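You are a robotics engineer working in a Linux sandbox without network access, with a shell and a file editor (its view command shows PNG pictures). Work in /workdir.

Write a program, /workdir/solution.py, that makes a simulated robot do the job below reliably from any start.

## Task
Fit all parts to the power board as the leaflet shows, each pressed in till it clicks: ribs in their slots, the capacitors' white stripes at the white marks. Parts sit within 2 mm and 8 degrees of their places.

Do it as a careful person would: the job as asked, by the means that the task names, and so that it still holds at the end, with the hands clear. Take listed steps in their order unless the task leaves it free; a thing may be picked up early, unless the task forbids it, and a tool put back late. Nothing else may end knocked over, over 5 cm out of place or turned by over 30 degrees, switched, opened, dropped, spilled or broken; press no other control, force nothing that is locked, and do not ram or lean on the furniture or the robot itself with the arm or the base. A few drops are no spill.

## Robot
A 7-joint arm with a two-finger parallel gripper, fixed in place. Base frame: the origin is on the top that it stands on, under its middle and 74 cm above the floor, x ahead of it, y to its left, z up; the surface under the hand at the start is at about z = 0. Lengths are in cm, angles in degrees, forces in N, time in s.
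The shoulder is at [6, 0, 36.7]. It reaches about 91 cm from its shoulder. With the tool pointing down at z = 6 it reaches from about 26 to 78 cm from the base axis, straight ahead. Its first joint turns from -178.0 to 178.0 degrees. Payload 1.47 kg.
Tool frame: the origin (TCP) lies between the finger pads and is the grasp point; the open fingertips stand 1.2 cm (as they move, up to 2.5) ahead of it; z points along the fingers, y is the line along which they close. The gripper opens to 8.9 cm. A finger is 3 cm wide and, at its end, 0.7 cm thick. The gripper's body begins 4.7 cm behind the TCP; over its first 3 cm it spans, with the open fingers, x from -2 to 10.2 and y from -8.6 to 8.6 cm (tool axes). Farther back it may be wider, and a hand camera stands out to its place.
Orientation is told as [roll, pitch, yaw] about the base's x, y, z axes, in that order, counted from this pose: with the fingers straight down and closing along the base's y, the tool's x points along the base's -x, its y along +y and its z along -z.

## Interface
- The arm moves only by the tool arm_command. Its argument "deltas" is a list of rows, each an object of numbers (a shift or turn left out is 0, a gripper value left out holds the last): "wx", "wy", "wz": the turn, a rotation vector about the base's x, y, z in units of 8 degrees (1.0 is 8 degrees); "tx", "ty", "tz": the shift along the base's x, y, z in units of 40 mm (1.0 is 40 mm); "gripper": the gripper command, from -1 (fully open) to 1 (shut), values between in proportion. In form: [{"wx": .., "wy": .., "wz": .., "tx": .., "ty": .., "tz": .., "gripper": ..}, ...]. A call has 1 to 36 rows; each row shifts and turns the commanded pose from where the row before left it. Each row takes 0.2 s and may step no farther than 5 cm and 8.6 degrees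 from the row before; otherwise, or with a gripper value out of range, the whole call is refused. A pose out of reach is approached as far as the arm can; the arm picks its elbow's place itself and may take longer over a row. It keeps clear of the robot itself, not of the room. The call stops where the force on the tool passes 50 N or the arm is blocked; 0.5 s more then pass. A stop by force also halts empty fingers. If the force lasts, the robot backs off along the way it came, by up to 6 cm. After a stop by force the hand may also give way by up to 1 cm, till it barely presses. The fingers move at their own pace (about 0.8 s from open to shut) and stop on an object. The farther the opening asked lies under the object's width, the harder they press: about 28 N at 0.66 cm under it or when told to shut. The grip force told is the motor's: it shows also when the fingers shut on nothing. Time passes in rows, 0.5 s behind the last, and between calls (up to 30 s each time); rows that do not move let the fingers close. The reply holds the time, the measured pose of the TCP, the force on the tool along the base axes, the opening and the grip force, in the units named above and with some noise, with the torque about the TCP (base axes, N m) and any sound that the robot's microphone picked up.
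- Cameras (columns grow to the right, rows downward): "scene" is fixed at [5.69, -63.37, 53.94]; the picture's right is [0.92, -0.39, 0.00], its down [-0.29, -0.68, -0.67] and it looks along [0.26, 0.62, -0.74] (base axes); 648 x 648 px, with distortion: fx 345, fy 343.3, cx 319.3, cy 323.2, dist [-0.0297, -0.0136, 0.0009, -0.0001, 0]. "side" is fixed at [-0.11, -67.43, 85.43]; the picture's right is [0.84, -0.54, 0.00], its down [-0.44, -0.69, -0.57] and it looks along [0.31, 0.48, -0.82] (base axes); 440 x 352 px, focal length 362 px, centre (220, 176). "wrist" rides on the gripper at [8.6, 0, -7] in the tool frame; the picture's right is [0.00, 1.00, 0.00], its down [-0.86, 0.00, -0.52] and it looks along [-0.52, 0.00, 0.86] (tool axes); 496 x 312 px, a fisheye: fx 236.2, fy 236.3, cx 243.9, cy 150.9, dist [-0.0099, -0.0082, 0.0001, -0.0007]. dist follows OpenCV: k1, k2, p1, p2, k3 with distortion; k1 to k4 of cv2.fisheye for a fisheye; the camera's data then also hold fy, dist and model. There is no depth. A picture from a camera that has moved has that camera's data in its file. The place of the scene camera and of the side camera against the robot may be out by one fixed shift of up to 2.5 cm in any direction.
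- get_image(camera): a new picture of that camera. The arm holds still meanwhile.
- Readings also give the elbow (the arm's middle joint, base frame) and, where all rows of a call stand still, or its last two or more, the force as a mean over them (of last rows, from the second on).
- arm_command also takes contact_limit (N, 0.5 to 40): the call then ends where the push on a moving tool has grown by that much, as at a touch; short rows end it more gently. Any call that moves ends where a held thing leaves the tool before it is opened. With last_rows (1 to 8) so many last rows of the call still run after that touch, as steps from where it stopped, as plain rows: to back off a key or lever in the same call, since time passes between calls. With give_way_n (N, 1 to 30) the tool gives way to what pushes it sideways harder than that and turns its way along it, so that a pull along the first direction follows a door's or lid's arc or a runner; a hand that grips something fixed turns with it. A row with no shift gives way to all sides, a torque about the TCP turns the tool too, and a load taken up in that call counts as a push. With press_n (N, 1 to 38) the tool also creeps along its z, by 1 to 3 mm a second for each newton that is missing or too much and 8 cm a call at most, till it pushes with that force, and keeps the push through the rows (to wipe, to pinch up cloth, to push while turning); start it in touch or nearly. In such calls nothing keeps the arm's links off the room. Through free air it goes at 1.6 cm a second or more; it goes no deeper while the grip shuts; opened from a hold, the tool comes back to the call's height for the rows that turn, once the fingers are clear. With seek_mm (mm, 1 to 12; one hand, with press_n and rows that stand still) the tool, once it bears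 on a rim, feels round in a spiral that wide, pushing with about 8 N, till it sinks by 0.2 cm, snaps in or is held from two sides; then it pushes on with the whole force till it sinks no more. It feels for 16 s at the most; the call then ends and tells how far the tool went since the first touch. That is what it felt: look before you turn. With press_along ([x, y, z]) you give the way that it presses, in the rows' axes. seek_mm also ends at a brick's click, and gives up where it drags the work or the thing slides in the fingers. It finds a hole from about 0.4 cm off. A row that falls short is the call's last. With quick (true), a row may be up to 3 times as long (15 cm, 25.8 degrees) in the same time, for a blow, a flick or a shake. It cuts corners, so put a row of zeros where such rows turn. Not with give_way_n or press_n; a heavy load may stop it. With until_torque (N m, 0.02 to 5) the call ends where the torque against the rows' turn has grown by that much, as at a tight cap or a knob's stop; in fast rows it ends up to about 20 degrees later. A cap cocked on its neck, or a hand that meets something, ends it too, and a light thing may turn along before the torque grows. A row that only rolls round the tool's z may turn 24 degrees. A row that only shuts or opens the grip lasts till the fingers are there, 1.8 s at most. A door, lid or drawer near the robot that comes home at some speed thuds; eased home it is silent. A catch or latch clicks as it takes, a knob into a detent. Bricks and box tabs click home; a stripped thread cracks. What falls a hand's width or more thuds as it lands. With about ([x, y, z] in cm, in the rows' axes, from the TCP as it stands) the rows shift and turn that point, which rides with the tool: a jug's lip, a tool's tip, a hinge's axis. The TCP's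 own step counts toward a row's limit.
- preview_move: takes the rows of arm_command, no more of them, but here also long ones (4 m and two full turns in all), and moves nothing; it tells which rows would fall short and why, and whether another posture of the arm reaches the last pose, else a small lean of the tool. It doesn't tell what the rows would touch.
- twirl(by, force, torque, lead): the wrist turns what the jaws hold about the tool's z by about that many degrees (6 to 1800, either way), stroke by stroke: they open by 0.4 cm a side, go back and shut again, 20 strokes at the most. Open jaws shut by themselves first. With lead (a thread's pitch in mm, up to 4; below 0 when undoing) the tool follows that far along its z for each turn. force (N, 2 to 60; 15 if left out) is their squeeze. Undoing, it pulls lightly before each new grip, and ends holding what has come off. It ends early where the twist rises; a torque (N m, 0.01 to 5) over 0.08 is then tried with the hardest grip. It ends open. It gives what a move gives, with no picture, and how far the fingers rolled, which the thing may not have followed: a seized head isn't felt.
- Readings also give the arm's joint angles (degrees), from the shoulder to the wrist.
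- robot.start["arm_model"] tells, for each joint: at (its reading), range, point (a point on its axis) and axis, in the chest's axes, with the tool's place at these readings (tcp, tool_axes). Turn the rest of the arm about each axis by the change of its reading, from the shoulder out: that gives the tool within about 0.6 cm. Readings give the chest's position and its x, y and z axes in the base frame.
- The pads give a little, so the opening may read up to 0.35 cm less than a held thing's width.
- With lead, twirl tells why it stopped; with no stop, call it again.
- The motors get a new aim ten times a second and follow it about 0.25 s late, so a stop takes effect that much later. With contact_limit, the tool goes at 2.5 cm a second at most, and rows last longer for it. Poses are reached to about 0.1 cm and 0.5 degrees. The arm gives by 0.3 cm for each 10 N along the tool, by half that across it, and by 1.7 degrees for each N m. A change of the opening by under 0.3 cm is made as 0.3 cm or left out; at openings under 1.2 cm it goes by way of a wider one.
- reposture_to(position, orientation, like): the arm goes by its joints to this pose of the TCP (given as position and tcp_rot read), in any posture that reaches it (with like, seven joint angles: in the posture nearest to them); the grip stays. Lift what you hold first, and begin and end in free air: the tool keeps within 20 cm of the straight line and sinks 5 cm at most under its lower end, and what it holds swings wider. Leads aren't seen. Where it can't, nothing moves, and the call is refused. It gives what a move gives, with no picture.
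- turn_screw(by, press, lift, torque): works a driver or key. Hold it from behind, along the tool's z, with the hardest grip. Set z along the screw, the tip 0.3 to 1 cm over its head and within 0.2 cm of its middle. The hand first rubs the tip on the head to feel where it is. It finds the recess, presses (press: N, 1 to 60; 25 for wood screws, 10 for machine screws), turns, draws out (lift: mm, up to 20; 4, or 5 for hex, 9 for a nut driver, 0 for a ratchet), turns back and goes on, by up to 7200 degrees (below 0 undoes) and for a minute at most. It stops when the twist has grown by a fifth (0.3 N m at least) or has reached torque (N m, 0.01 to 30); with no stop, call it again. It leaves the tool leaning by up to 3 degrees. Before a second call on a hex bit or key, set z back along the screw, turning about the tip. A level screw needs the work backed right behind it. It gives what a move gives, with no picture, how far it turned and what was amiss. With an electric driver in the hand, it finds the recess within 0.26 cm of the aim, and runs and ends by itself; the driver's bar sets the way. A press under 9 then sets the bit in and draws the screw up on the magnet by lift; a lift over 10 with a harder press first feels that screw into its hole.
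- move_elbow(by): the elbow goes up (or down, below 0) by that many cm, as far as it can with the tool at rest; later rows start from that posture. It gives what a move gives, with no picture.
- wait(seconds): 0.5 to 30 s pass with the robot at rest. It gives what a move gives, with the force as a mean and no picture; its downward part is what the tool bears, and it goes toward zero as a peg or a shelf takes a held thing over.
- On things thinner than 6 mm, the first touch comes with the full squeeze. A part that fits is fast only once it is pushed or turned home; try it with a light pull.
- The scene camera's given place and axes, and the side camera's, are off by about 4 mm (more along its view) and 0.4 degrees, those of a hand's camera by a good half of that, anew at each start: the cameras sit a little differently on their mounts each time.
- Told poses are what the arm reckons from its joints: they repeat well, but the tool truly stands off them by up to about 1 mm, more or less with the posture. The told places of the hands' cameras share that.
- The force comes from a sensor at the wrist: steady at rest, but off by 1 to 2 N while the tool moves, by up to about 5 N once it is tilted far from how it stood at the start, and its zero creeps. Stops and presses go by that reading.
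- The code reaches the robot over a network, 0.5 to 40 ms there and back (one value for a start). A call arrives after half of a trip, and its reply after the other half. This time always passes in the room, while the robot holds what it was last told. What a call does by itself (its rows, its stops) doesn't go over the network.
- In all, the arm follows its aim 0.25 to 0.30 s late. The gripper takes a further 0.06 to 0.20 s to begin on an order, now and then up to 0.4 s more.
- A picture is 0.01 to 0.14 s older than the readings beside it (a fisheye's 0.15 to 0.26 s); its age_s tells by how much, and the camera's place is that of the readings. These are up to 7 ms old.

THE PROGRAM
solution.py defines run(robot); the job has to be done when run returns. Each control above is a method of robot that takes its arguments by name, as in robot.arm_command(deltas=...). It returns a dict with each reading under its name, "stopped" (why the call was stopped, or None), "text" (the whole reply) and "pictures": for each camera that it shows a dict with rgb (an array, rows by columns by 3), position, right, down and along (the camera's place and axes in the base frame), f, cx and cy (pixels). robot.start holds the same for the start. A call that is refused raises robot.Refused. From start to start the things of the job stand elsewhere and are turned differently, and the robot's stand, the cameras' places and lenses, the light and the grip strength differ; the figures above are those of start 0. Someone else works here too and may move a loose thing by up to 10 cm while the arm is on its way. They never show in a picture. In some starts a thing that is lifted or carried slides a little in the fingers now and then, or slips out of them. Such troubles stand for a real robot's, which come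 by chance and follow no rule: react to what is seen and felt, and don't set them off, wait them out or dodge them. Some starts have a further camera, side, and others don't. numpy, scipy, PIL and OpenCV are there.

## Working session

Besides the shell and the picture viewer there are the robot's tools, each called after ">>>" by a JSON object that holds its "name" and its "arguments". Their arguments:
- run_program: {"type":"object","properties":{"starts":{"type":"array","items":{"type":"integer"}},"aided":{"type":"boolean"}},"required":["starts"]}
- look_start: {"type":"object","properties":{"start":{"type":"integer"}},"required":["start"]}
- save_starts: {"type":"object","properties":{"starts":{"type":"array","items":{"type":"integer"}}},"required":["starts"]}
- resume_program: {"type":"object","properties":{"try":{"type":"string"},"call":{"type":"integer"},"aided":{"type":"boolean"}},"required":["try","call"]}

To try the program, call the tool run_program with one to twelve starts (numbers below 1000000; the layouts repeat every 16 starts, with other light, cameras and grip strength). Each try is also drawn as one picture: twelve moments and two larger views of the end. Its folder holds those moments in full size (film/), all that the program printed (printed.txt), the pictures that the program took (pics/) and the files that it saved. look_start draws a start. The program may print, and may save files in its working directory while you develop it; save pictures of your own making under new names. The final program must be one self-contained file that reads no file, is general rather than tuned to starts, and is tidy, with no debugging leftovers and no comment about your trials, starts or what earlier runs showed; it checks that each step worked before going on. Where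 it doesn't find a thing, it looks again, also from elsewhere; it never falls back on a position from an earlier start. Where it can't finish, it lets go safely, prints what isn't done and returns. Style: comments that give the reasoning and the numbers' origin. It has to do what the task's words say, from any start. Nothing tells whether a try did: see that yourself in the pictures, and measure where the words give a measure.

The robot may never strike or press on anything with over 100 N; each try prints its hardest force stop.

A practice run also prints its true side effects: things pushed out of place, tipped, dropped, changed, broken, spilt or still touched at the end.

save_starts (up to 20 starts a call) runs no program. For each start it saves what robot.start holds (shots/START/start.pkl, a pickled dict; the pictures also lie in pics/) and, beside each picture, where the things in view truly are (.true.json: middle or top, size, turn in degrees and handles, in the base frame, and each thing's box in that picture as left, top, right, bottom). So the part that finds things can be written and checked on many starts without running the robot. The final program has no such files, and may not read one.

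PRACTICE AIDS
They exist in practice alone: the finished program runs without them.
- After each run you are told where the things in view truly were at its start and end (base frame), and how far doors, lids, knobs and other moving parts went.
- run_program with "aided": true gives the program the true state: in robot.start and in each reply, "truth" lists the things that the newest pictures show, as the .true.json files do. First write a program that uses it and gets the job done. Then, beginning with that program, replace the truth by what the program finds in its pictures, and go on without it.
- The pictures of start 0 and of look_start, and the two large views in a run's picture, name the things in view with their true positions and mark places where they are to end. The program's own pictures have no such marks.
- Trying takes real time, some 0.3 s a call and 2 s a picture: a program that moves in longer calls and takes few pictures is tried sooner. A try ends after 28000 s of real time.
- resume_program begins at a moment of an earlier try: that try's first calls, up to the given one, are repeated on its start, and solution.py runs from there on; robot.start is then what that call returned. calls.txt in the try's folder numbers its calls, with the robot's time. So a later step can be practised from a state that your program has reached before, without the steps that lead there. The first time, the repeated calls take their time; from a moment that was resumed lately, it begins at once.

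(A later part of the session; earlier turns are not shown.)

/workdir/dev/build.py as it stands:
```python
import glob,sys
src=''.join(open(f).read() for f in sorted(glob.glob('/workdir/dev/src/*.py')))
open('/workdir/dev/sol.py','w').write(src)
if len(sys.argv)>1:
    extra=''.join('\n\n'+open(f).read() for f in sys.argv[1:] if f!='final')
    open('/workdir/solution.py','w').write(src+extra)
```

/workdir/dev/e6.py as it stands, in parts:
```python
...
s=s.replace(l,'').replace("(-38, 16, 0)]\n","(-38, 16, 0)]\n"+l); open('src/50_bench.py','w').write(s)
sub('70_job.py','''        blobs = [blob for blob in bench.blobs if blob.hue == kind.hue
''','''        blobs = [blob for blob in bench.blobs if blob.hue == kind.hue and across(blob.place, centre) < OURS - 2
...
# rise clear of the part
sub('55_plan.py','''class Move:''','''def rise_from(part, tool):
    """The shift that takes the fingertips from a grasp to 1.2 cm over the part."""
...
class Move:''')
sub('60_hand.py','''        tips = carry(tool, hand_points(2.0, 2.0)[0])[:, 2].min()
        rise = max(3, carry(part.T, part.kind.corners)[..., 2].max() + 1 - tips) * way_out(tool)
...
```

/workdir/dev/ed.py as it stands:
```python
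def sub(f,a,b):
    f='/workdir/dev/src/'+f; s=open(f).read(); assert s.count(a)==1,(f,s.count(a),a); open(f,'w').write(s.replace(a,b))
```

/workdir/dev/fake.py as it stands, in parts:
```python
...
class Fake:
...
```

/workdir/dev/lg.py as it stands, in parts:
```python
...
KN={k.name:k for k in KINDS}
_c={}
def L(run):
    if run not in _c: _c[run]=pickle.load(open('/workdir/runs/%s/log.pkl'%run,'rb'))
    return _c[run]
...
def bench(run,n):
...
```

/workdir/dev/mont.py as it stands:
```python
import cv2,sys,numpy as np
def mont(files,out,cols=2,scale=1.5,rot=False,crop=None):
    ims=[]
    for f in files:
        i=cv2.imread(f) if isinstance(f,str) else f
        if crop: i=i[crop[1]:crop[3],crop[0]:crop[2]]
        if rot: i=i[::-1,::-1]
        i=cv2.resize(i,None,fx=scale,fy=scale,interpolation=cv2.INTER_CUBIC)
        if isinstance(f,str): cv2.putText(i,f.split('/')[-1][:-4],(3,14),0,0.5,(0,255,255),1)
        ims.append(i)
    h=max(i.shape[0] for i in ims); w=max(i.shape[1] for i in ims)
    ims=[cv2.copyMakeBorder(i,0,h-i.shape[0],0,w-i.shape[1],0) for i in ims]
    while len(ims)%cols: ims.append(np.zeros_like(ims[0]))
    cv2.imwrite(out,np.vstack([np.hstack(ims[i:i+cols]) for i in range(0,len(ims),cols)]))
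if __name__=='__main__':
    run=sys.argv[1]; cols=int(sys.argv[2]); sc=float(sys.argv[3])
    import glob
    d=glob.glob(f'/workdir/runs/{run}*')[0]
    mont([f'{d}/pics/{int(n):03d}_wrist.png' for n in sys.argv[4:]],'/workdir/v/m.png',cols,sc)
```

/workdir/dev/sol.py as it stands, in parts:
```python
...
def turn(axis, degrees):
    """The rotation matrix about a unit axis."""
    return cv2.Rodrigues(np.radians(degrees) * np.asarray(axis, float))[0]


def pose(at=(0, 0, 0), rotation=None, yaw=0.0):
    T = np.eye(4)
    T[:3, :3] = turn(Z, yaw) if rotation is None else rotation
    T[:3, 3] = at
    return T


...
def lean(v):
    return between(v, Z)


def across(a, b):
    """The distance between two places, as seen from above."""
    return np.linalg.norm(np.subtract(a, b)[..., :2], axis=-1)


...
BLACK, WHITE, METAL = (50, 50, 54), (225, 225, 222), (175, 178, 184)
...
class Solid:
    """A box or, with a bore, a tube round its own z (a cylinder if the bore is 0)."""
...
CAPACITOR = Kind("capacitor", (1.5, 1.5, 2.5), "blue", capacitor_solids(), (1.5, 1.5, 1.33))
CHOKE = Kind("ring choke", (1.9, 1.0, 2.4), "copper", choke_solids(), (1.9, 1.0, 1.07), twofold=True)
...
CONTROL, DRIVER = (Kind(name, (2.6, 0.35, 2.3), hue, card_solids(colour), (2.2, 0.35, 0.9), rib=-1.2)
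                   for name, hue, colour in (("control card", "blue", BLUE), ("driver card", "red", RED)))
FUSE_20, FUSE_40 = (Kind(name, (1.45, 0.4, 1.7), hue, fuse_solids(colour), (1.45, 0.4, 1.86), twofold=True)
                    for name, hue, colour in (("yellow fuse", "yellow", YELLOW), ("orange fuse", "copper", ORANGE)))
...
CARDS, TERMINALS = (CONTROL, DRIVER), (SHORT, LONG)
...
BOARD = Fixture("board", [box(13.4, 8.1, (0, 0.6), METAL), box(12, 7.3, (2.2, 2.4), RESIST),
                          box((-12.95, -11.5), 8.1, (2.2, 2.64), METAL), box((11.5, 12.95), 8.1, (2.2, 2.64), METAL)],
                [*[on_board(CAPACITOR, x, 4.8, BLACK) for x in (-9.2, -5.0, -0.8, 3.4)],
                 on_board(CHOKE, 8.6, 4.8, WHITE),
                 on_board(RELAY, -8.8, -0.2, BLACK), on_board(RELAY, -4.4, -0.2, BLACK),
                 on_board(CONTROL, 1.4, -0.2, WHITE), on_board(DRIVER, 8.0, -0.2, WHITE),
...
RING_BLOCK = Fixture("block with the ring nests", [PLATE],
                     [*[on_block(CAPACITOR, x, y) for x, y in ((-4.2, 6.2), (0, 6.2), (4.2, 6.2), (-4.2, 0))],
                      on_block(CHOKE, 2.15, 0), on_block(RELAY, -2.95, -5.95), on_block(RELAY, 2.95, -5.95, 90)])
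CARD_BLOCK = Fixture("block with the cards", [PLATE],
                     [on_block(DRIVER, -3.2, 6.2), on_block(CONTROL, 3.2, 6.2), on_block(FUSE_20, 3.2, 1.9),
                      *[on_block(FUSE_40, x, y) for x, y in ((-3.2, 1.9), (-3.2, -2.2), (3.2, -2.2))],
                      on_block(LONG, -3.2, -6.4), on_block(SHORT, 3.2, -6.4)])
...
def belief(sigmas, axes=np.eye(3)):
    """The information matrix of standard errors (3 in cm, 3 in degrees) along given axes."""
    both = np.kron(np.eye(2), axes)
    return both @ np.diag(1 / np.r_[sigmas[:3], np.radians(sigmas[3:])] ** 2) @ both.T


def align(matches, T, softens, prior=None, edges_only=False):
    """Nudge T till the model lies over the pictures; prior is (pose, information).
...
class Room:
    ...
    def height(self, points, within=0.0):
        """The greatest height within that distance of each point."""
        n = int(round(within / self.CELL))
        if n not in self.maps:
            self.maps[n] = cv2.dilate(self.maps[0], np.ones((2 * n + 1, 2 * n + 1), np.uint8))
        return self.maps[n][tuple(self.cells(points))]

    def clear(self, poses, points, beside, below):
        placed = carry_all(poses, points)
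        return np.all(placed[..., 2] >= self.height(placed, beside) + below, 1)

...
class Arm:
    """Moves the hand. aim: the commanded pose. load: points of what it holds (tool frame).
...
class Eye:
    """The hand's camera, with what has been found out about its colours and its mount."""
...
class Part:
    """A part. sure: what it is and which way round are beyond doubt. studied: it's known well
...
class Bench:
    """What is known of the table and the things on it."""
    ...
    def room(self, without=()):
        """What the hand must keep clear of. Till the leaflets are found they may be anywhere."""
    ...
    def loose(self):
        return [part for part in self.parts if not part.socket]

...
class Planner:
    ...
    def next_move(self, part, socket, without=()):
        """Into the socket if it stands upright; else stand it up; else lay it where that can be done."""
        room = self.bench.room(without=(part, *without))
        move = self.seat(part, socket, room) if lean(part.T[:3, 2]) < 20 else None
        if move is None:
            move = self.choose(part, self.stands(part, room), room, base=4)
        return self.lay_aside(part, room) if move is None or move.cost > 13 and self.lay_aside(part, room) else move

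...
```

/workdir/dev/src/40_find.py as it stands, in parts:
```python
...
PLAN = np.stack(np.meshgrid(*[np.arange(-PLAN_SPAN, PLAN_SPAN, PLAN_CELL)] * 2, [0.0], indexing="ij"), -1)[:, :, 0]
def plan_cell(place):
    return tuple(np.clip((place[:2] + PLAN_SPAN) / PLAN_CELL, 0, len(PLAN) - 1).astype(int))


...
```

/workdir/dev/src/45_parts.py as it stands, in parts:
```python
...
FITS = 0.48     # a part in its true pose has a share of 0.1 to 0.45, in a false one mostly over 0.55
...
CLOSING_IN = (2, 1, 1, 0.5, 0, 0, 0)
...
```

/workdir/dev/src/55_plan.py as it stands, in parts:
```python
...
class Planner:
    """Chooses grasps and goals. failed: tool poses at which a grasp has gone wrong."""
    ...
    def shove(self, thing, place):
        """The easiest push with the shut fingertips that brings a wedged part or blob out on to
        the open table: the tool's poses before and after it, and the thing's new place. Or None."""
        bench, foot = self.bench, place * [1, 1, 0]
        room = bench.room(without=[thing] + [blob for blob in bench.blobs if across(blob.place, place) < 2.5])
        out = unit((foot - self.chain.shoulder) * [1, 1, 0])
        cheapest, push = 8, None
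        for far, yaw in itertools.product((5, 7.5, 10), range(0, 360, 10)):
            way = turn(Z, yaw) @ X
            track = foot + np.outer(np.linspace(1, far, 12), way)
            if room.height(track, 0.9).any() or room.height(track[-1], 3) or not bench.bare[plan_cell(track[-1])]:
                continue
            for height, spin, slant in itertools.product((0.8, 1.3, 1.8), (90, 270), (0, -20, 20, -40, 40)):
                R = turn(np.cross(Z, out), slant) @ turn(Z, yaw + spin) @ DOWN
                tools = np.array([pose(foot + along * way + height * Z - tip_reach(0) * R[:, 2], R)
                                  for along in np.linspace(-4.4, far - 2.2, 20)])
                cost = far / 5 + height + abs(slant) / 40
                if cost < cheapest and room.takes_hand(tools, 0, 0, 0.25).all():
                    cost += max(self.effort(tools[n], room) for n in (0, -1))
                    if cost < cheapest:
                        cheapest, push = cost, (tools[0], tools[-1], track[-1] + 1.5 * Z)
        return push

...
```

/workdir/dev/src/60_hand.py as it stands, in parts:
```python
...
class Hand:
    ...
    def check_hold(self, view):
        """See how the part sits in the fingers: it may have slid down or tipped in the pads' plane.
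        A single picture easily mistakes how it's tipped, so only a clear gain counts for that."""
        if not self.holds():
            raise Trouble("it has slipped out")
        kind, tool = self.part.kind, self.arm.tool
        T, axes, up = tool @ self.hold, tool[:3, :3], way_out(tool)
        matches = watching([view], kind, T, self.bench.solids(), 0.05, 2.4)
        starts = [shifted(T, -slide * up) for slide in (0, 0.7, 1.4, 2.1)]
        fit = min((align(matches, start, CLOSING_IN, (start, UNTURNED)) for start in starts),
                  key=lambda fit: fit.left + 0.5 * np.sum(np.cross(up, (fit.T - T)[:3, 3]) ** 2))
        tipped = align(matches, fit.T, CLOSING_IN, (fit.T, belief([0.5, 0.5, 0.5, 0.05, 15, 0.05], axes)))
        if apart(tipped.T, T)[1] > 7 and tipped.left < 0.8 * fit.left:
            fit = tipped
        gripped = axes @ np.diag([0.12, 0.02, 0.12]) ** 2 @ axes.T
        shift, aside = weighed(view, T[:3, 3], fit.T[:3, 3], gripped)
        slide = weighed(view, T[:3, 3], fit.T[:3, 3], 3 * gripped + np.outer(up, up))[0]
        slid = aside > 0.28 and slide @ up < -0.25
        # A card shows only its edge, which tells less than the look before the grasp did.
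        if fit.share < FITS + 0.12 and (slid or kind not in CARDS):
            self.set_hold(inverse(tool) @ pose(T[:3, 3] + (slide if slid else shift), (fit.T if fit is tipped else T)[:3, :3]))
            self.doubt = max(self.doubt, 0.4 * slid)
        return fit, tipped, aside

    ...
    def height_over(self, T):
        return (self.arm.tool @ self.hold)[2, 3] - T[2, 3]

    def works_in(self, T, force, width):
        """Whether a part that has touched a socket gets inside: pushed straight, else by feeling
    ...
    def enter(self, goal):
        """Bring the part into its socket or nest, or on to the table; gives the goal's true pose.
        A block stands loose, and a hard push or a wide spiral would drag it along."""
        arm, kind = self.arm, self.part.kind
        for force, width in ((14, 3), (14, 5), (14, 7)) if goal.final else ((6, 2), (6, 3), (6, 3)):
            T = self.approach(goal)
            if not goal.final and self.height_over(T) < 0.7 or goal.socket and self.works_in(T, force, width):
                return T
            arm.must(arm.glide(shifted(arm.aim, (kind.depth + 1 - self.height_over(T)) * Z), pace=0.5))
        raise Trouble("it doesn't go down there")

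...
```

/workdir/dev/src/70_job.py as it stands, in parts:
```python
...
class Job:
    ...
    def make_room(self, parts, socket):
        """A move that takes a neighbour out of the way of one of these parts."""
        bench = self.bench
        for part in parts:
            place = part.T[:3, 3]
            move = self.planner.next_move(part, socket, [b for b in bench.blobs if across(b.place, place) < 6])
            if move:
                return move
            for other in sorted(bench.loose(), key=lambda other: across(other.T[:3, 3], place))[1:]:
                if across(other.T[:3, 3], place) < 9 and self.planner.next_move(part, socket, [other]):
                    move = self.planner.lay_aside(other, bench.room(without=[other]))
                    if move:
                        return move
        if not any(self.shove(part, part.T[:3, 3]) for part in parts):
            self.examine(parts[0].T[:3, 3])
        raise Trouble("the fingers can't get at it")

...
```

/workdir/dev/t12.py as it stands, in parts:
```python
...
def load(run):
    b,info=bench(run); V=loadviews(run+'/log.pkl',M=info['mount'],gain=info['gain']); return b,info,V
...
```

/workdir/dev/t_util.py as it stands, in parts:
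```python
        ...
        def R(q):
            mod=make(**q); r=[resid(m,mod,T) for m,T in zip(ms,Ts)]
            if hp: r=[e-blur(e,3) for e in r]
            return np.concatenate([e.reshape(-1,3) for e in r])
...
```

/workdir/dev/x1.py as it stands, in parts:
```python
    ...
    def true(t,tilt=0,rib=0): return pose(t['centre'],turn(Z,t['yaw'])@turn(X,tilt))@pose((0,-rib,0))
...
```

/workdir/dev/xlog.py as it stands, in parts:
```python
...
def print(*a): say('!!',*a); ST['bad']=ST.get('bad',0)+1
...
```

```bash
cd /workdir/dev; cat > /tmp/e2.py <<'EOF'
from ed import sub
sub('60_hand.py','''        slid = aside > 0.28 and slide @ up < -0.25
        # A card shows only its edge, which tells less than the look before the grasp did.
        if fit.share < FITS + 0.12 and (slid or kind not in CARDS):
''','''        slid = aside > 0.28 and slide @ up < -0.25
        # A slide must explain the picture clearly better than any shift at the old height does.
        mistaken = slid and fit.left > 0.88 * align(matches, T, CLOSING_IN, (T, belief([0.2, 0.2, 0.005, 0.05, 0.05, 0.05]))).left
        # A card shows only its edge, which tells less than the look before the grasp did.
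        if fit.share < FITS + 0.12 and not mistaken and (slid or kind not in CARDS):
''')
sub('60_hand.py','''            if not goal.final and self.height_over(T) < 0.7 or goal.socket and self.works_in(T, force, width):
                return T
''','''            # It touches too early if it has slid down in the fingers unseen.
            self.doubt = np.clip(self.height_over(T) - kind.depth, self.doubt, 0.8)
            if not goal.final and self.height_over(T) < (0.7 if goal.socket else 2.5):
                return T
            if goal.socket and self.works_in(T, force, width):
                return T
''')
sub('70_job.py','''            move = self.planner.next_move(part, socket, [b for b in bench.blobs if across(b.place, place) < 6])
''','''            dubious = [blob for blob in bench.blobs if across(blob.place, place) < 6 or blob.strength < 0.3]
            move = self.planner.next_move(part, socket, dubious)
''')
EOF
PYTHONPATH=. python3 /tmp/e2.py; python3 build.py; cat t81.py; echo; cat t82.py; echo; cat t60.py; sed -n 1,200p src/45_parts.py
```

```text
from lg import *
run='017_start19'; b=bench(run,59); P=Planner(b); part=[p for p in b.loose() if p.kind is CAPACITOR][0]
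print(part.T.round(2),[s.T[:3,3] for s in b.leaflets]); room=b.room(without=[part])
G,w,c=grasps_on(part); tools=part.T@G; ln=lean(-tools[:,:3,2]); ok=(ln<70)&(np.abs(tools[:,2,1])<.65)
for name,rm in (('room',room),('noleaf',Room(STAND+b.wall))):
    m=margins_at(rm,tools[ok],w[ok]); print(name,ok.sum(),(m>0).sum())
    seen={}
    for T,ww,mm in zip(tools[ok][m>0],w[ok][m>0],m[m>0]):
        k=(ww,*np.round(T[:3,2],1),round(T[0,0],1))
        if k not in seen: seen[k]=(round(P.effort(T,rm),1),len(b.arm.chain.postures(T)))
    print(len(seen),[(np.array(k).tolist(),v) for k,v in seen.items() if v[1]][:12])
print(room.height(part.T[:3,3]+np.array([[x,y,0] for x in(-6,-3,0,3,6) for y in (-9,-6,-3,0,3,6)])).reshape(5,6).round())
print(P.shove(part,part.T[:3,3]))
print([(x.hue,x.place.round(0).tolist(),round(float(x.strength),2)) for x in b.blobs if x.real and across(x.place,part.T[:3,3])<22])
b.blobs=[]; m=P.next_move(part,BOARD.sockets[3]); print(m and (m.cost,m.width,m.margin,(part.T@m.G).round(2)))

from lg import *
run='017_start26'; b=bench(run,82); P=Planner(b); part=[p for p in b.loose() if p.kind is CHOKE][0]
print(part.T.round(2)); print([(x.hue,x.place.round(0).tolist(),round(float(x.strength),2)) for x in b.blobs if x.real and across(x.place,part.T[:3,3])<16])
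b.blobs=[]; room=b.room(without=[part]); G,w,c=grasps_on(part); tools=part.T@G; ln=lean(-tools[:,:3,2]); ok=(ln<70)&(np.abs(tools[:,2,1])<.65)
m=margins_at(room,tools[ok],w[ok]); print(ok.sum(),(m>0).sum(),np.unique(w),np.unique(w[ok]))
for mg in (0,.05):
    print(mg,[ (ww,room.takes_hand(tools[ok&(w==ww)],ww,ww+.3+2*mg,mg).sum()) for ww in np.unique(w[ok])])
c0=part.T[:3,3]; g=c0+np.stack(np.meshgrid(np.arange(-8,8,.025),np.arange(-8,8,.025),0,indexing='ij'),-1)[:,:,0]
h=room.height(g); h2=b.room().height(g); im=np.dstack([h*40,h*40,h2*40]).clip(0,255).astype(np.uint8)
v=view(run,74); M([im,cv2.resize(crop(v,c0,70,4),(640,640))],2)
print(P.shove(part,c0))

from lg import *
import lg,sys
# replay check_hold and check_socket on logged pictures
rows=[]
for s in map(int,sys.argv[1:]):
    run='015_start%d'%s; Lg=L(run); first=False
    for n,e in enumerate(Lg):
        st=e[4]
        if not st['held']: continue
        if 'approach' not in e[0]: first=True; continue
        if not first: continue
        first=False
        v=view(run,n); k=KN[st['held']]; b=bench(run,n); h=Hand(b); h.part=Part(k,pose(),True); h.width=b.arm.width; h.doubt=0; h.set_hold(st['hold'])
        t=near(v,k,st['tool']@st['hold'])
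        if t is None: continue
        e0=mid(k,st['tool']@h.hold)-t['centre']; f,tp,aside=h.check_hold(v); e1=mid(k,st['tool']@h.hold)-t['centre']
        T=st['tool']@h.hold; so=''
        g=b.nest_at(T[:3,3],[k])
        if g: 
            G,fit=h.check_socket(v,g); so='socket %s %.2f'%((G-g.T)[:2,3].round(2),fit.edges); d=np.hypot(*(G-g.T)[:2,3])
        rows.append((np.hypot(*e0[:2]),np.hypot(*e1[:2]),abs(e1[2])))
        if h.doubt or np.hypot(*e1[:2])>.3 or abs(e1[2])>.3 or g and d>.3: print(s,n,k.name[:8],'before',e0.round(2),'after',e1.round(2),'aside %.2f sh %.2f'%(aside,f.share),h.doubt,so)
    lg._c.clear()
print(len(rows),np.percentile(rows,[50,90,100],axis=0).round(2))


# --------------------------------------------------------------------- finding parts

class Blob:
    """Something of a part's colour that hasn't been made out."""

    def __init__(self, hue, place, strength):
        self.hue, self.place, self.strength = hue, place, strength
        self.solid = tube(*place[:2], (0, max(place[2] + 2, 3)), 2.4, GREY)
        self.real = strength > (0.2 if hue == "black" else 0.08)        # shadows pass for a weak black


class Part:
    """A part. sure: what it is and which way round are beyond doubt. studied: it's known well
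    enough to be taken. doubted: how often a last look hasn't borne that out. socket: the
    one that it has been pressed into."""

    def __init__(self, kind, T, sure):
        self.kind, self.T, self.sure = kind, T, sure
        self.studied, self.doubted, self.socket = False, 0, None


def sightings(views, known, unreadable, centre, radius):
    """Blobs, strongest first: where the views agree on a colour that no known solid explains.

    unreadable(hue) gives the solids before which that colour means nothing.
    """
    cell, model = 0.4 if radius < 20 else 0.6, Model(known)
    span = np.arange(-radius, radius, cell)
    points = centre * [1, 1, 0] + np.stack(np.meshgrid(span, span, np.arange(0.4, 6.8, cell), indexing="ij"), -1)
    votes, counts = np.zeros((2, len(HUES)) + points.shape[:3], np.float32)
    for view in views:
        whole, image = Patch(view), blur(view.image, 0.7)
        depth, faces = whole.render(model, np.eye(4))
        pixel = view.sample(np.arange(depth.size).reshape(depth.shape), points, 0)
        seen = view.open_sight().ravel()[pixel] & (np.linalg.norm(points - whole.origin, axis=-1) < depth.ravel()[pixel])
        per_cm = view.focal[0] / max(whole.origin[2], 12)
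        for n, hue in enumerate(HUES):
            explained = hue_mask(model.colours, hue)[faces] & (faces >= 0) | np.isfinite(whole.depth_of(unreadable(hue)))
            explained = grow(explained, 1 + 0.25 * per_cm)
            coloured = hue_mask(image, hue) & ~explained
            coloured = ~grow(~grow(coloured, 0.5 * per_cm), 0.5 * per_cm)       # over ribs, lids and sheen
            telling = seen & ~explained.ravel()[pixel]
            votes[n] += telling & coloured.ravel()[pixel]
            counts[n] += telling
    blobs, shares = [], dict(zip(HUES, votes / (counts + 0.4)))
    shares["green"] = np.maximum(shares["green"], shares.pop("pure green"))
    for hue, share in shares.items():
        filled = ndimage.gaussian_filter(share ** 3, 0.7 / cell, mode="constant")
        peaks = (filled == ndimage.maximum_filter(filled, int(3 / cell))) & (filled > 0.04)
        blobs += [Blob(hue, place, strength) for place, strength in zip(points[peaks], filled[peaks])]
    return sorted(blobs, key=lambda blob: -blob.strength)


def watching(views, model, T, others, cell, slack=0.3, way=Match):
    """Matches for the views that show the pose T, in cells of about that size (cm)."""
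    views = [view for view in views if view.inside(view.project(T[:3, 3]), 8)]
    steps = [max(1, round(cell * view.focal[0] / apart(view.T, T)[0])) for view in views]
    return [way(view, model, T, others, step, 1 + (step > 1 or cell < 0.06), slack) for view, step in zip(views, steps)]


def alike(kind, A, B):
    """Whether two poses come to the same. A lying capacitor may roll as it likes, and
    which end of a terminal block is its top is settled by screws_seen."""
    if kind is CAPACITOR and lean(A[:3, 2]) > 45:
        return A[:3, 2] @ B[:3, 2] > 0.85
    same = [pose()] + [pose(yaw=180)] * kind.twofold + [END_OVER_END] * (kind in TERMINALS)
    return min(apart(A, B @ other)[1] for other in same) < 30


END_OVER_END = pose(rotation=turn(Y, 180))


def screws_seen(views, kind, T, others):
    """Above 0 where T has a terminal block's screws at the right end, below 0 if at the other.

    The least green fifth of an end is 0.2 as green as the rest with screws, 0.85 without.
    """
    strip = np.stack(np.meshgrid(np.linspace(-1, 1, 15) * (kind.half[0] - 0.25), np.linspace(-0.3, 0.3, 5), 1.5), -1)
    evidence = 0
    for view in views:
        facing = unit(view.T[:3, 3] - T[:3, 3]) @ T[:3, 2]
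        points = carry(T, strip.reshape(-1, 3) * np.sign(facing))
        front = view.sample(Patch(view).depth_of(others + view.hand), points, 0)
        if abs(facing) > 0.35 and np.all(front > np.linalg.norm(points - view.T[:3, 3], axis=1) - 0.3):
            r, g, b = np.moveaxis(blur(view.image, 0.5), -1, 0)
            least, most = np.percentile(view.sample((2 * g - r - b) / (r + g + b + 20), points), (20, 85))
            if most > 0.25:
                evidence += np.sign(facing) * (abs(facing) - 0.25) * (0.58 - max(least, 0) / most)
    return evidence


RESTING = [turn(Z, yaw) @ face for yaw in range(0, 360, 30)
           for face in (turn(X, 0), turn(X, 90), turn(X, -90), turn(X, 180), turn(Y, 90), turn(Y, -90))]
SPINS = {CAPACITOR: [turn(Z, yaw) @ turn(X, flip) for yaw in range(0, 360, 20) for flip in (0, 180)],
         CHOKE: [turn(Y, roll) for roll in range(0, 360, 30)]}
FITS = 0.48     # a part in its true pose has a share of 0.1 to 0.45, in a false one mostly over 0.55


def improve(guesses, matches, softens):
    """Align each guess (kind, pose); gives the distinct results as (kind, fit), best first."""
    fits, distinct = [], []
    for kind, T in guesses:
        for match in matches:
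            match.model = kind
        fit = align(matches, T, softens)
        fit.left += 4 * max(-0.3 - carry(fit.T, kind.points)[:, 2].min(), 0)     # nothing sinks into the table
        fits.append((kind, fit))
    for kind, fit in sorted(fits, key=lambda f: f[1].left):
        if not any(kind is other and alike(kind, fit.T, kept.T) for other, kept in distinct):
            distinct.append((kind, fit))
    return distinct


def leading(fits, count):
    return [(kind, fit.T) for kind, fit in fits[:count]]


def rough_guesses(views, kinds, place, others, way):
    """The likeliest kinds and poses near a place, from every way that they could rest."""
    anything = Kind("part", (2.7, 2.7, 2.3), kinds[0].hue, [tube(0, 0, (-2.3, 2.3), 2.7, GREY)], (0, 0, 0))
    matches = watching(views, anything, pose(place), others, 0.25, 0.5, way)
    guesses = [(kind, pose((*place[:2], max(place[2], np.abs(R[2]) @ kind.half)), R)) for kind in kinds for R in RESTING]
    fits = improve(guesses, matches, (2, 1, 0.5))
    return leading(improve(leading(fits, 14), matches, np.repeat((1, 0.5, 0), 3)), 3)


def recognise(views, kinds, guesses, others):
    """The first guess has the outline right, but the part may be any way round within it.
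    Gives the part that explains the views best and its share, or 1 if it can't be real."""
    kind, T = guesses[0]
    guesses = guesses + [(other, T @ pose(kind.core - R @ other.core, R))
                         for other in kinds if np.abs(other.half - kind.half).max() < 0.6
                         for R in SPINS.get(other, QUARTER_TURNS) if abs(np.abs(R[2]) @ other.half - kind.half[2]) < 0.7]
    matches = [m for way in (Match, Outline) for m in watching(views, kind, T, others, 0.14, 0.6, way)]
    fits = improve(leading(improve(guesses, matches, (0.5, 0)), 4), matches, (0.5, 0, 0, 0, 0))
    kind, T = leading(fits, 1)[0]
    sure = len(fits) == 1 or fits[1][1].left > fits[0][1].left + 0.4
    if kind in TERMINALS:
        screws = screws_seen(views, kind, T, others)
        T, sure = T if screws > 0 else T @ END_OVER_END, sure and abs(screws) > 0.07
    fit = align(watching(views, kind, T, others, 0.07), T, (0.5, 0, 0, 0))
    # A deep shadow or another black thing can pass for a relay, but never fits as sharply.
    real = -0.5 < fit.T[2, 3] < 8.5 and (fit.edges > 0.72 and fit.share < 0.38 if kind is RELAY else fit.edges > 0.3)
    return Part(kind, fit.T, sure and fit.share < FITS and fit.area > 6), fit.share if real else 1


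def steadied(kind, T, floor):
    """The pose made exactly level, if it's within a fit's error of resting flat on the floor
    (a lying choke or card never does), else None."""
    k = np.abs(T[2, :3]).argmax()
    up, height = T[:3, k] * np.sign(T[2, k]), kind.half[k]
    if kind is CAPACITOR and k < 2:
        up = unit(Z - T[2, 2] * T[:3, 2])
    if lean(up) > 5 or abs(T[2, 3] - floor - height) > 0.3 or k < 2 and kind in (CHOKE, *CARDS):
        return None
    return nudged(T, np.r_[0, 0, floor + height - T[2, 3], np.cross(up, Z)])


UNTURNED = belief([0.5, 0.5, 0.5, 0.05, 0.05, 0.05])
CLOSING_IN = (2, 1, 1, 0.5, 0, 0, 0)


def weighed(view, believed, seen, spread):
    """The shift from a believed place, whose covariance is spread, that one picture warrants;
    and how far the two lie apart across the line of sight. Along that line a picture tells next
    to nothing: a part that looks 3 % small seems 0.4 cm further off."""
    sight, shift = unit(believed - view.T[:3, 3]), seen - believed
    noise = 0.08 ** 2 * np.eye(3) + 0.6 ** 2 * np.outer(sight, sight)
    return spread @ np.linalg.solve(spread + noise, shift), np.linalg.norm(np.cross(sight, shift))
```

```bash
cd /workdir/dev; python3 t82.py; grep -n -i "choke" ../runs/017_start26/log.txt | head -30; ls ../runs | tr '\n' ' '
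```

```text
[[ 0.91 -0.    0.42 58.57]
 [ 0.41 -0.12 -0.9  20.69]
 [ 0.05  0.99 -0.11  1.62]
 [ 0.    0.    0.    1.  ]]
[('black', [73.0, 25.0, 2.0], 0.46), ('black', [46.0, 24.0, 2.0], 0.58)]
1404 0 [1.4 2.  3.4 3.8 4.3 4.7] [3.4 3.8 4.3 4.7]
0 [(np.float64(3.4), np.int64(0)), (np.float64(3.8), np.int64(2)), (np.float64(4.3), np.int64(0)), (np.float64(4.7), np.int64(0))]
0.05 [(np.float64(3.4), np.int64(0)), (np.float64(3.8), np.int64(1)), (np.float64(4.3), np.int64(0)), (np.float64(4.7), np.int64(0))]
None
107: 638 SOCKET 4 ring choke real 737
109: 652 !! ring choke: the fingers can't get at it
111: 671 !! ring choke: the fingers can't get at it
113: 691 !! ring choke: the fingers can't get at it
115: 705 !! ring choke: the fingers can't get at it
116: 705 !! Stopped: the ring choke can't be fitted
117: 724 !! Not fitted: ring choke, relay, relay, control card, driver card, yellow fuse, orange fuse, orange fuse, orange fuse, short terminal block, long terminal block
002_start0 003_start15 004_start11 004_start15 005_start15 006_start15 007_start15 008_start15 009_start1 009_start12 009_start14 009_start2 009_start6 009_start9 010_start12 011_start1 011_start3 011_start6 011_start9 012_start1 012_start3 012_start6 012_start9 013_start1 013_start12 013_start6 014_start1 014_start12 014_start3 014_start6 015_start0 015_start10 015_start2 015_start3 015_start4 015_start5 015_start7 015_start8 016_start16 016_start21 016_start25 016_start27 016_start30 016_start31 017_start17 017_start19 017_start22 017_start25 017_start26 017_start28 017_start29 017_start31 018_start29 019_start29 020_start28 
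```

View /workdir/v/m.png

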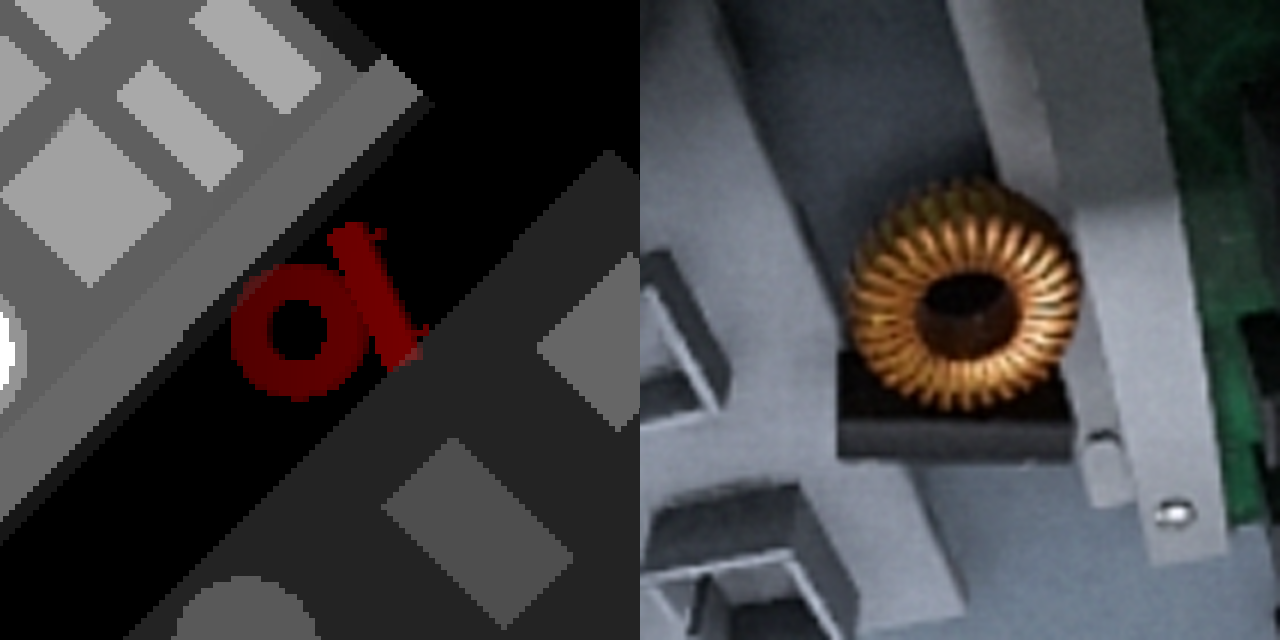

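```bash
cd /workdir/dev; cat > /tmp/e3.py <<'EOF'
from ed import sub
sub('55_plan.py','''        cheapest, push = 8, None
        for far, yaw in itertools.product((5, 7.5, 10), range(0, 360, 10)):
            way = turn(Z, yaw) @ X
            track = foot + np.outer(np.linspace(1, far, 12), way)
            if room.height(track, 0.9).any() or room.height(track[-1], 3) or not bench.bare[plan_cell(track[-1])]:
                continue
''','''        cheapest, push = 14, None
        for far, yaw in itertools.product((5, 7.5, 10, 13), range(0, 360, 10)):
            way = turn(Z, yaw) @ X
            track = foot + np.outer(np.linspace(1.5, far, 12), way)
            if room.height(track, 0.9).any() or not bench.table[plan_cell(track[-1] + 5 * way)]:
                continue
            cramped = 2 * sum(room.height(track[-1], within) > 0 for within in (2, 3, 4))
''')
sub('55_plan.py','''                cost = far / 5 + height + abs(slant) / 40
''','''                cost = cramped + far / 5 + height + abs(slant) / 40
''')
EOF
PYTHONPATH=. python3 /tmp/e3.py; python3 build.py; cat > t87.py <<'EOF'
from lg import *
import time
run='017_start26'; b=bench(run,82); P=Planner(b); part=[p for p in b.loose() if p.kind is CHOKE][0]
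t=time.time(); p=P.shove(part,part.T[:3,3]); print(time.time()-t, p and (p[0].round(2),p[1][:3,3],p[2]))
run='017_start29'; b=bench(run,215); P=Planner(b)
for part in b.loose():
    m=P.next_move(part,[s for s in BOARD.sockets if s.kind is part.kind][0]); print(part.kind.name,part.T[:3,3].round(1),m and (m.cost,m.width,m.margin,lean(-(part.T@m.G)[:3,2]),m.goal.T[:3,3].round()))
run='017_start19'; b=bench(run,59); P=Planner(b); part=[p for p in b.loose() if p.kind is CAPACITOR][0]
m=P.next_move(part,BOARD.sockets[3],[x for x in b.blobs if x.strength<.3 or across(x.place,part.T[:3,3])<6]); print(m and (m.cost,m.width,m.margin))
EOF
python3 t87.py; python3 - <<'EOF'
import json,glob
for s in (3,10,13,6,15):
    t=json.load(open(glob.glob('/workdir/shots/%d/pics/*scene.true.json'%s)[0]))
    t=t if isinstance(t,list) else t.get('things',t)
    print(s,[(x['name'][:9],[round(v) for v in x.get('centre',x.get('top',[]))],x.get('tilt')) for x in t if x['name'][:3] in('cap','rin','rel','sho','lon')])
EOF
```

```text
0.2945690155029297 (array([[ 0.59,  0.74, -0.32, 62.71],
       [ 0.75, -0.65, -0.13, 18.16],
       [-0.3 , -0.16, -0.94,  4.08],
       [ 0.  ,  0.  ,  0.  ,  1.  ]]), array([57.195, 22.79 ,  4.083]), array([54.736, 23.9  ,  1.5  ]))
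(np.float64(11.696947370457266), np.float64(2.9), np.float64(0.4))
3 [('capacitor', [31, 76, 2], 90), ('capacitor', [50, 68, 2], 90), ('capacitor', [40, 63, 2], 90), ('capacitor', [20, 66, 3], 0), ('ring chok', [45, 52, 1], 93), ('relay', [22, 58, 3], 0), ('relay', [24, 48, 2], 85), ('short ter', [18, 29, 1], 90), ('long term', [21, 38, 1], 90)]
10 [('capacitor', [82, 16, 2], 90), ('capacitor', [73, 18, 2], 75), ('capacitor', [71, 14, 2], 90), ('capacitor', [79, 35, 2], 90), ('ring chok', [59, 21, 2], 93), ('relay', [45, 32, 1], 90), ('relay', [46, 23, 1], 90), ('short ter', [38, 19, 1], 90), ('long term', [33, 6, 1], 90)]
13 [('capacitor', [61, -32, 3], 0), ('capacitor', [63, -44, 2], 90), ('capacitor', [51, -40, 2], 90), ('capacitor', [61, -26, 3], 0), ('ring chok', [71, -36, 1], 93), ('relay', [72, -9, 1], 90), ('relay', [76, -16, 1], 90), ('short ter', [32, -14, 1], 90), ('long term', [16, -8, 1], 90)]
6 [('capacitor', [72, -44, 2], 90), ('capacitor', [66, -51, 2], 90), ('capacitor', [53, -46, 2], 90), ('capacitor', [76, -32, 2], 90), ('ring chok', [54, -23, 2], 109), ('relay', [66, -22, 2], 65), ('relay', [44, -21, 1], 90), ('short ter', [17, -31, 1], 103), ('long term', [4, -57, 1], 90)]
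15 [('capacitor', [66, -52, 2], 90), ('capacitor', [60, -39, 3], 0), ('capacitor', [51, -39, 2], 90), ('capacitor', [70, -29, 2], 90), ('ring chok', [31, -20, 1], 93), ('relay', [47, -11, 1], 90), ('relay', [48, -21, 1], 90), ('short ter', [15, -24, 2], 115), ('long term', [23, -44, 1], 77)]
```

```bash
cd /workdir/dev; cat t_util.py | head -40; cat fake.py | head -40; python3 - <<'EOF'
import json,glob
t=json.load(open(glob.glob('/workdir/shots/3/pics/*scene.true.json')[0]))
t=t if isinstance(t,list) else t.get('things',t)
for x in t: print({k:v for k,v in x.items() if k in('name','centre','top','size','yaw','tilt')})
EOF
grep -l "shots" t*.py | tr '\n' ' '
```

```text
import sys; sys.path.insert(0,'/workdir/dev')
from sol import *
import sol, pickle, time
from mont import mont
np.set_printoptions(suppress=True,precision=3,linewidth=200)
def he(x): return pose(x[:3],Rotation.from_rotvec(np.array(x[3:6])*.01).as_matrix())
def show(m,T,sc=3):
    m.compare(T); d,f=m.render(m.model,T); p=m.paint(f)
    e=np.clip(128+2*(m.image-p)*m.visible[...,None],0,255)
    o=np.hstack([m.image,p*(0.6+.4*m.visible[...,None]),e]).clip(0,255).astype(np.uint8)[...,::-1]
    return cv2.resize(o,None,fx=sc*m.step,fy=sc*m.step,interpolation=cv2.INTER_CUBIC)
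def desc(T): return '%s rot %s'%(np.round(T[:3,3],2),np.round(Rotation.from_matrix(T[:3,:3]).as_euler('xyz',degrees=True),1))
def resid(m,model,T):
    m.model=model
    d,f=m.render(model,T); p=m.paint(f)
    return ((m.image-p)*m.visible[...,None])
def fitp(make,p,ms,Ts,its=5,h=.04,verbose=True,hp=False):
    """make(**p)->Model ; ms matches ; Ts pose per match (fixed)"""
    keys=list(p); p=dict(p)
    for it in range(its):
        mod=make(**p)
        for m,T in zip(ms,Ts): m.model=mod; m.compare(T)
        def R(q):
            mod=make(**q); r=[resid(m,mod,T) for m,T in zip(ms,Ts)]
            if hp: r=[e-blur(e,3) for e in r]
            return np.concatenate([e.reshape(-1,3) for e in r])
        r=R(p); w=np.repeat(1/(1+np.sum(r**2,1)/(3*30.**2)),3); cost=np.mean(np.log1p(np.sum(r**2,1)/(3*30.**2)))
        J=np.stack([(R({**p,k:p[k]+h})-R({**p,k:p[k]-h})).ravel()/(2*h) for k in keys],1)
        H=(J.T*w)@J; s=-np.linalg.solve(H+np.eye(len(keys))*1e5,(J.T*w)@r.ravel())*1.5
        s=s.clip(-.15,.15)
        for k,v in zip(keys,s): p[k]+=v
    if verbose: print('%.4f'%cost,{k:round(float(v),3) for k,v in p.items()},'last step %.3f'%np.abs(s).max())
    return p
CAMT=pose((8.6,0,-7),np.array([[0,1,0],[-.8568,0,-.5156],[-.5156,0,.8568]]).T)
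def openfingers(v):
    return moved([box(1.6,(s*4.3,s*5.9),(-3,1.4),BLACK) for s in(-1,1)],v.told@inverse(CAMT))
def views15(tag):
    L=pickle.load(open('/workdir/runs/003_start15/log.pkl','rb')); M=he(np.load('/workdir/dev/he15.npy'))
    V=[View(l[1],M,.85) for l in L if l[0] in tag]
    for v in V: v.hand=openfingers(v)
from t_util import *
class Fake:
    class Refused(Exception): pass
    def __init__(s,n=0,q=None):
        s.start=pickle.load(open('/workdir/shots/%d/start.pkl'%n,'rb')); s.c=Chain(s.start); s.q=np.array(s.start['joint angles'] if q is None else q,float)
        s.T=s.c.forward(s.q[None])[0][0]; s.w=8.88; s.t=0; s.start={**s.start,**s.reply()}; s.calls=[]
    def reply(s):
        return {'position':s.T[:3,3].tolist(),'tcp_rot':Rotation.from_matrix(s.T[:3,:3]@DOWN).as_euler('xyz',degrees=True).tolist(),'joint angles':s.q.tolist(),'gripper_width':s.w,'grip_force':0,'contact_force':[0,0,0],'text':'','stopped':None,'time_s':s.t}
    def arm_command(s,deltas,**k):
        for r in deltas:
            st=np.array([r.get(x,0) for x in('tx','ty','tz','wx','wy','wz')])*np.repeat([4,np.radians(8)],3)
            s.T=nudged(s.T,st); s.w=8.88*(1-r['gripper'])/2; s.t+=.2
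            if st.any():
                q=s.c.postures(s.T,1.)
                if len(q): s.q=q[np.sum((q-s.q)**2,1).argmin()]
                else: print('fake: unreachable row')
        s.t+=.5; s.calls.append('rows%d'%len(deltas)); return s.reply()
    def reposture_to(s,position,orientation,like):
        s.t+=.75+np.abs(s.q-like).max()/50; s.q=np.array(like); s.T=s.c.forward(s.q[None])[0][0]; s.calls.append('swing'); return s.reply()
def bench(run,q=None):
    info=pickle.load(open('/workdir/runs/%s/info.pkl'%run,'rb')); r=Fake(0,q); a=Arm(r); e=Eye(a); b=Bench(a,e)
    e.gain,e.mount=info['gain'],info['mount']
    b.places={f:info['places'][f.name] for f in(BOARD,RING_BLOCK,CARD_BLOCK) if f.name in info['places']}
    b.leaflets=[Solid(T,s.half,s.colour) for T,s in zip(info['leaflets'],LEAFLET*2)]; b.wall=[Solid(info['wall'],(110,4,45),WHITE)]
    return b,info
{'name': 'capacitor', 'centre': [30.6, 76.3, 1.5], 'size': [3.0, 3.0, 5.0], 'yaw': 61.0, 'tilt': 90}
{'name': 'capacitor', 'centre': [50.3, 67.6, 1.5], 'size': [3.0, 3.0, 5.0], 'yaw': -11.0, 'tilt': 90}
{'name': 'capacitor', 'centre': [39.7, 62.9, 1.5], 'size': [3.0, 3.0, 5.0], 'yaw': 93.0, 'tilt': 90}
{'name': 'capacitor', 'centre': [19.5, 65.7, 3.4], 'size': [3.0, 3.0, 5.0], 'yaw': -94.0, 'tilt': 0}
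{'name': 'ring choke', 'centre': [44.8, 51.5, 0.9], 'size': [3.8, 2.0, 4.8], 'yaw': -22.0, 'tilt': 93}
{'name': 'relay', 'centre': [22.0, 57.6, 3.0], 'size': [2.8, 2.6, 3.8], 'yaw': 40.0, 'tilt': 0}
{'name': 'relay', 'centre': [24.3, 47.6, 1.6], 'size': [2.8, 2.6, 3.8], 'yaw': 153.0, 'tilt': 85}
{'name': 'control card', 'centre': [32.0, 13.7, 3.2], 'size': [5.2, 0.9, 4.6], 'yaw': -90.0, 'tilt': 0}
{'name': 'driver card', 'centre': [32.0, 20.1, 3.2], 'size': [5.2, 0.9, 4.6], 'yaw': -90.0, 'tilt': 0}
{'name': 'orange fuse', 'centre': [27.6, 20.1, 2.6], 'size': [2.9, 0.8, 3.4], 'yaw': -90.0, 'tilt': 2}
{'name': 'orange fuse', 'centre': [23.6, 13.7, 2.6], 'size': [2.9, 0.8, 3.4], 'yaw': -90.0, 'tilt': 2}
{'name': 'yellow fuse', 'centre': [27.6, 13.7, 2.6], 'size': [2.9, 0.8, 3.4], 'yaw': -90.0, 'tilt': 2}
{'name': 'orange fuse', 'centre': [23.6, 20.1, 2.6], 'size': [2.9, 0.8, 3.4], 'yaw': -90.0, 'tilt': 2}
{'name': 'short terminal block', 'centre': [18.3, 29.2, 0.8], 'size': [2.2, 1.5, 3.0], 'yaw': -63.0, 'tilt': 90}
{'name': 'long terminal block', 'centre': [21.3, 37.6, 0.8], 'size': [3.3, 1.5, 3.0], 'yaw': -114.0, 'tilt': 90}
{'name': 'kitting block', 'centre': [25.5, 16.9, 1.4], 'size': [13.2, 18.4, 2.8], 'yaw': -90.0, 'tilt': 0}
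t4.py t41.py t43.py t5.py t51.py 
```

```bash
cd /workdir/dev; cat t51.py | head -50; grep -h SURVEY ../runs/01[4-7]_start*/log.txt | cut -c1-330 | head -3
```

```text
from lg import *
v=view('015_start8',109); print(v.reply['joint angles'],v.reply['contact_force'],view('015_start8',110).reply['contact_force'])
b=bench('015_start8',109); tb=(b.table*80+b.bare*120).astype(np.uint8)[::-1,::-1]
tb=cv2.cvtColor(tb,cv2.COLOR_GRAY2BGR)
def px(p): return (int(400-(p[1]+100)*2),int(400-(p[0]+100)*2))
cv2.circle(tb,px((-16,-40)),4,(0,0,255),-1); cv2.circle(tb,px((0,0)),6,(255,0,0),-1); cv2.circle(tb,px(b.places[BOARD][:2,3]),6,(0,255,0),-1)
sc=cv2.imread('/workdir/shots/8/pics/000_scene.png')
M([v.rgb[...,::-1],tb,cv2.resize(sc,(400,400))],3)
  89 SURVEY #17 mount [-0.36  0.07 -0.28][-0.2  0.1  0.3] ['[ 24.74 -23.48  -0.  ][   0.1   -0.1 -135.2]', '[38.71 -2.15 -0.  ][   0.     0.  -136.1]', '[  7.35 -42.6   -0.  ][   0.     0.  -112.1]'] leaf ['[ 46.36 -45.21  13.25][   0.     0.  -135.2]', '[ -1.32 -89.73  13.25][   0.     0.  -135.2]'] ['dri', 'con', 'ora', 'ora',
  80 SURVEY #15 mount [ 0.04  0.25 -0.1 ][0.3 0.  0. ] ['[38.97 34.05 -0.  ][-0.  -0.  -0.2]', '[15.16 32.79 -0.  ][0.  0.  0.1]', '[61.83 25.94 -0.  ][0.  0.  3.9]'] leaf ['[45.79 61.87 13.25][0.  0.  0.9]', '[105.04  62.45  13.25][ 0.   0.  -0.7]'] ['lon', 'sho', 'dri', 'yel', 'ora', 'ora', 'ora', 'con', 'cap', 'rel', 'cap'] r
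  85 SURVEY #15 mount [0.12 0.08 0.36][-0.4 -0.1  0.1] ['[34.11 41.05  0.  ][  0.1  -0.1 -90.2]', '[21.38 62.01 -0.  ][  0.    0.  -64.3]', '[25.64 17.   -0.  ][  0.    0.  -90.5]'] leaf ['[64.55 41.29 13.25][  0.   0. -90.]'] ['ora', 'dri', 'ora', 'ora', 'con', 'yel', 'cap'] real 119
```

```bash
cd /workdir/dev; cat > t88.py <<'EOF'
from lg import *
import lg,json,glob,sys,time,os
RUNS={0:'016_start16',1:'017_start17',2:'015_start2',3:'017_start19',4:'015_start4',5:'016_start21',6:'014_start6',7:'015_start7',8:'015_start8',9:'017_start25',10:'017_start26',11:'016_start27',12:'017_start28',13:'017_start29',14:'016_start30',15:'017_start31'}
def base(s):
    f='/workdir/dev/b88_%d.pkl'%s
    if not os.path.exists(f):
        run=RUNS[s]; Lg=L(run); n=next(i for i,e in enumerate(Lg) if 'fill' in e[0] or 'choose' in e[0] or 'grasp' in e[0])
        b=bench(run,n); pickle.dump(({k.name:T for k,T in b.places.items()},[(x.T,x.half) for x in b.leaflets],b.wall[0].T,b.bare,b.table,b.clutter),open(f,'wb')); lg._c.clear()
    pl,lf,wall,bare,table,clutter=pickle.load(open(f,'rb'))
    a=Arm(Fake(0)); b=Bench(a,Eye(a)); b.places={f:pl[f.name] for f in(BOARD,RING_BLOCK,CARD_BLOCK)}
    b.leaflets=[Solid(T,h,WHITE) for T,h in lf]; b.wall=[Solid(wall,(110,4,45),WHITE)]; b.bare,b.table,b.clutter=bare,table,clutter
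    seen=[]
    for fn in glob.glob('/workdir/shots/%d/pics/*.true.json'%s):
        t=json.load(open(fn)); t=t if isinstance(t,list) else t.get('things',t)
        for x in t:
            if x['name'] in KN and all(across(x['centre'],c)>1 for c in seen):
                seen.append(x['centre']); k=KN[x['name']]; R=turn(Z,x['yaw'])@turn(X,x['tilt'] if x['tilt']>3 else 0)
                b.parts.append(Part(k,pose(np.array(x['centre'])-R@(0,.1*(k.rib is not None),0),R),True)); b.clutter[across(PLAN,x['centre'])<5]=0
    return b
if __name__=='__main__':
  for s in map(int,sys.argv[1:]):
    b=base(s); P=Planner(b); o=[]; t0=time.time()
    for so in BOARD.sockets:
        if so.kind in (CONTROL,DRIVER,FUSE_20,FUSE_40): ps=[p for p in b.loose() if p.kind is so.kind][:1]; ms=[]
        else: ps=[p for p in b.loose() if p.kind is so.kind]; ms=[m for m in (P.next_move(p,so) for p in ps) if m]
        if not ps: o.append('MISSING'); continue
        if ms: m=min(ms,key=lambda m:m.cost); p=m.part; o.append('%s %.0f%s'%(p.kind.name[:3],m.cost,'F' if m.goal.final else 'U' if m.goal.T[2,2]>.9 else 'L'))
        else:
            p=ps[0]
            if so.kind not in (CONTROL,DRIVER,FUSE_20,FUSE_40): o.append('%s NONE%s shove %s'%(p.kind.name[:3],p.T[:2,3].round(),bool(P.shove(p,p.T[:3,3]))))
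        p.T=b.places[BOARD]@so.seat; p.socket=so
    print(s,len(b.parts),' | '.join(o),'%.0fs'%(time.time()-t0),flush=True)
EOF
(python3 t88.py 0 1 2 3 4 5 6 7 > /tmp/a.txt 2>&1 &  python3 t88.py 8 9 10 11 12 13 14 15 > /tmp/b.txt 2>&1; wait); cat /tmp/a.txt /tmp/b.txt
```

```text
0 15 cap 2F | cap 9U | cap 9U | cap 10L | rin 11U | rel 11L | rel 13L | sho 13L | lon 12U 10s
1 15 cap 9U | cap 10L | cap 11U | cap 10L | rin 11U | rel 9U | rel 12L | sho 11U | lon 11L 6s
2 15 cap 8U | cap 10L | cap 12U | cap 12U | rin 12L | rel 8U | rel 12L | sho 11U | lon 11L 5s
3 15 cap 1F | cap 10L | cap 13L | cap NONE[50. 68.] shove False | rin NONE[45. 52.] shove True | rel 1F | rel 12L | sho 10L | lon 9U 11s
4 15 cap 1F | cap 1F | cap 10L | cap 11U | rin 10U | rel 8U | rel 9U | sho 13L | lon 12L 9s
5 15 cap 1F | cap 8U | cap 10L | cap 11U | rin 15L | rel 8U | rel 8U | sho 11L | lon 11U 6s
6 15 cap 11U | cap 11L | cap 12L | cap 12L | rin 11U | rel 7U | rel 9U | sho 11L | lon 10L 6s
7 15 cap 8U | cap 10L | cap 11U | cap 11U | rin 12U | rel 8U | rel 8U | sho 10L | lon 11L 4s
8 15 cap 8U | cap 10L | cap 11U | cap 12L | rin 12L | rel 8U | rel 9U | sho 11U | lon 12L 9s
9 15 cap 1F | cap 8U | cap 11U | cap 11L | rin 11L | rel 8U | rel 8U | sho 10U | lon 10L 5s
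10 15 cap 13L | cap 10L | cap 14L | cap 15L | rin NONE[59. 21.] shove True | rel 8U | rel 8U | sho 10L | lon 13L 7s
11 15 cap 1F | cap 9U | cap 11U | cap 12U | rin 10U | rel 8U | rel 13L | sho 10U | lon 10U 4s
12 15 cap 3F | cap 9L | cap 11L | cap 13L | rin 10U | rel 8U | rel 13L | sho 7U | lon 10L 7s
Traceback (most recent call last):
  File "/workdir/dev/t88.py", line 22, in <module>
    b=base(s); P=Planner(b); o=[]; t0=time.time()
  File "/workdir/dev/t88.py", line 10, in base
    a=Arm(Fake(0)); b=Bench(a,Eye(a)); b.places={f:pl[f.name] for f in(BOARD,RING_BLOCK,CARD_BLOCK)}
                                                   ~~^^^^^^^^
KeyError: 'block with the cards'
```

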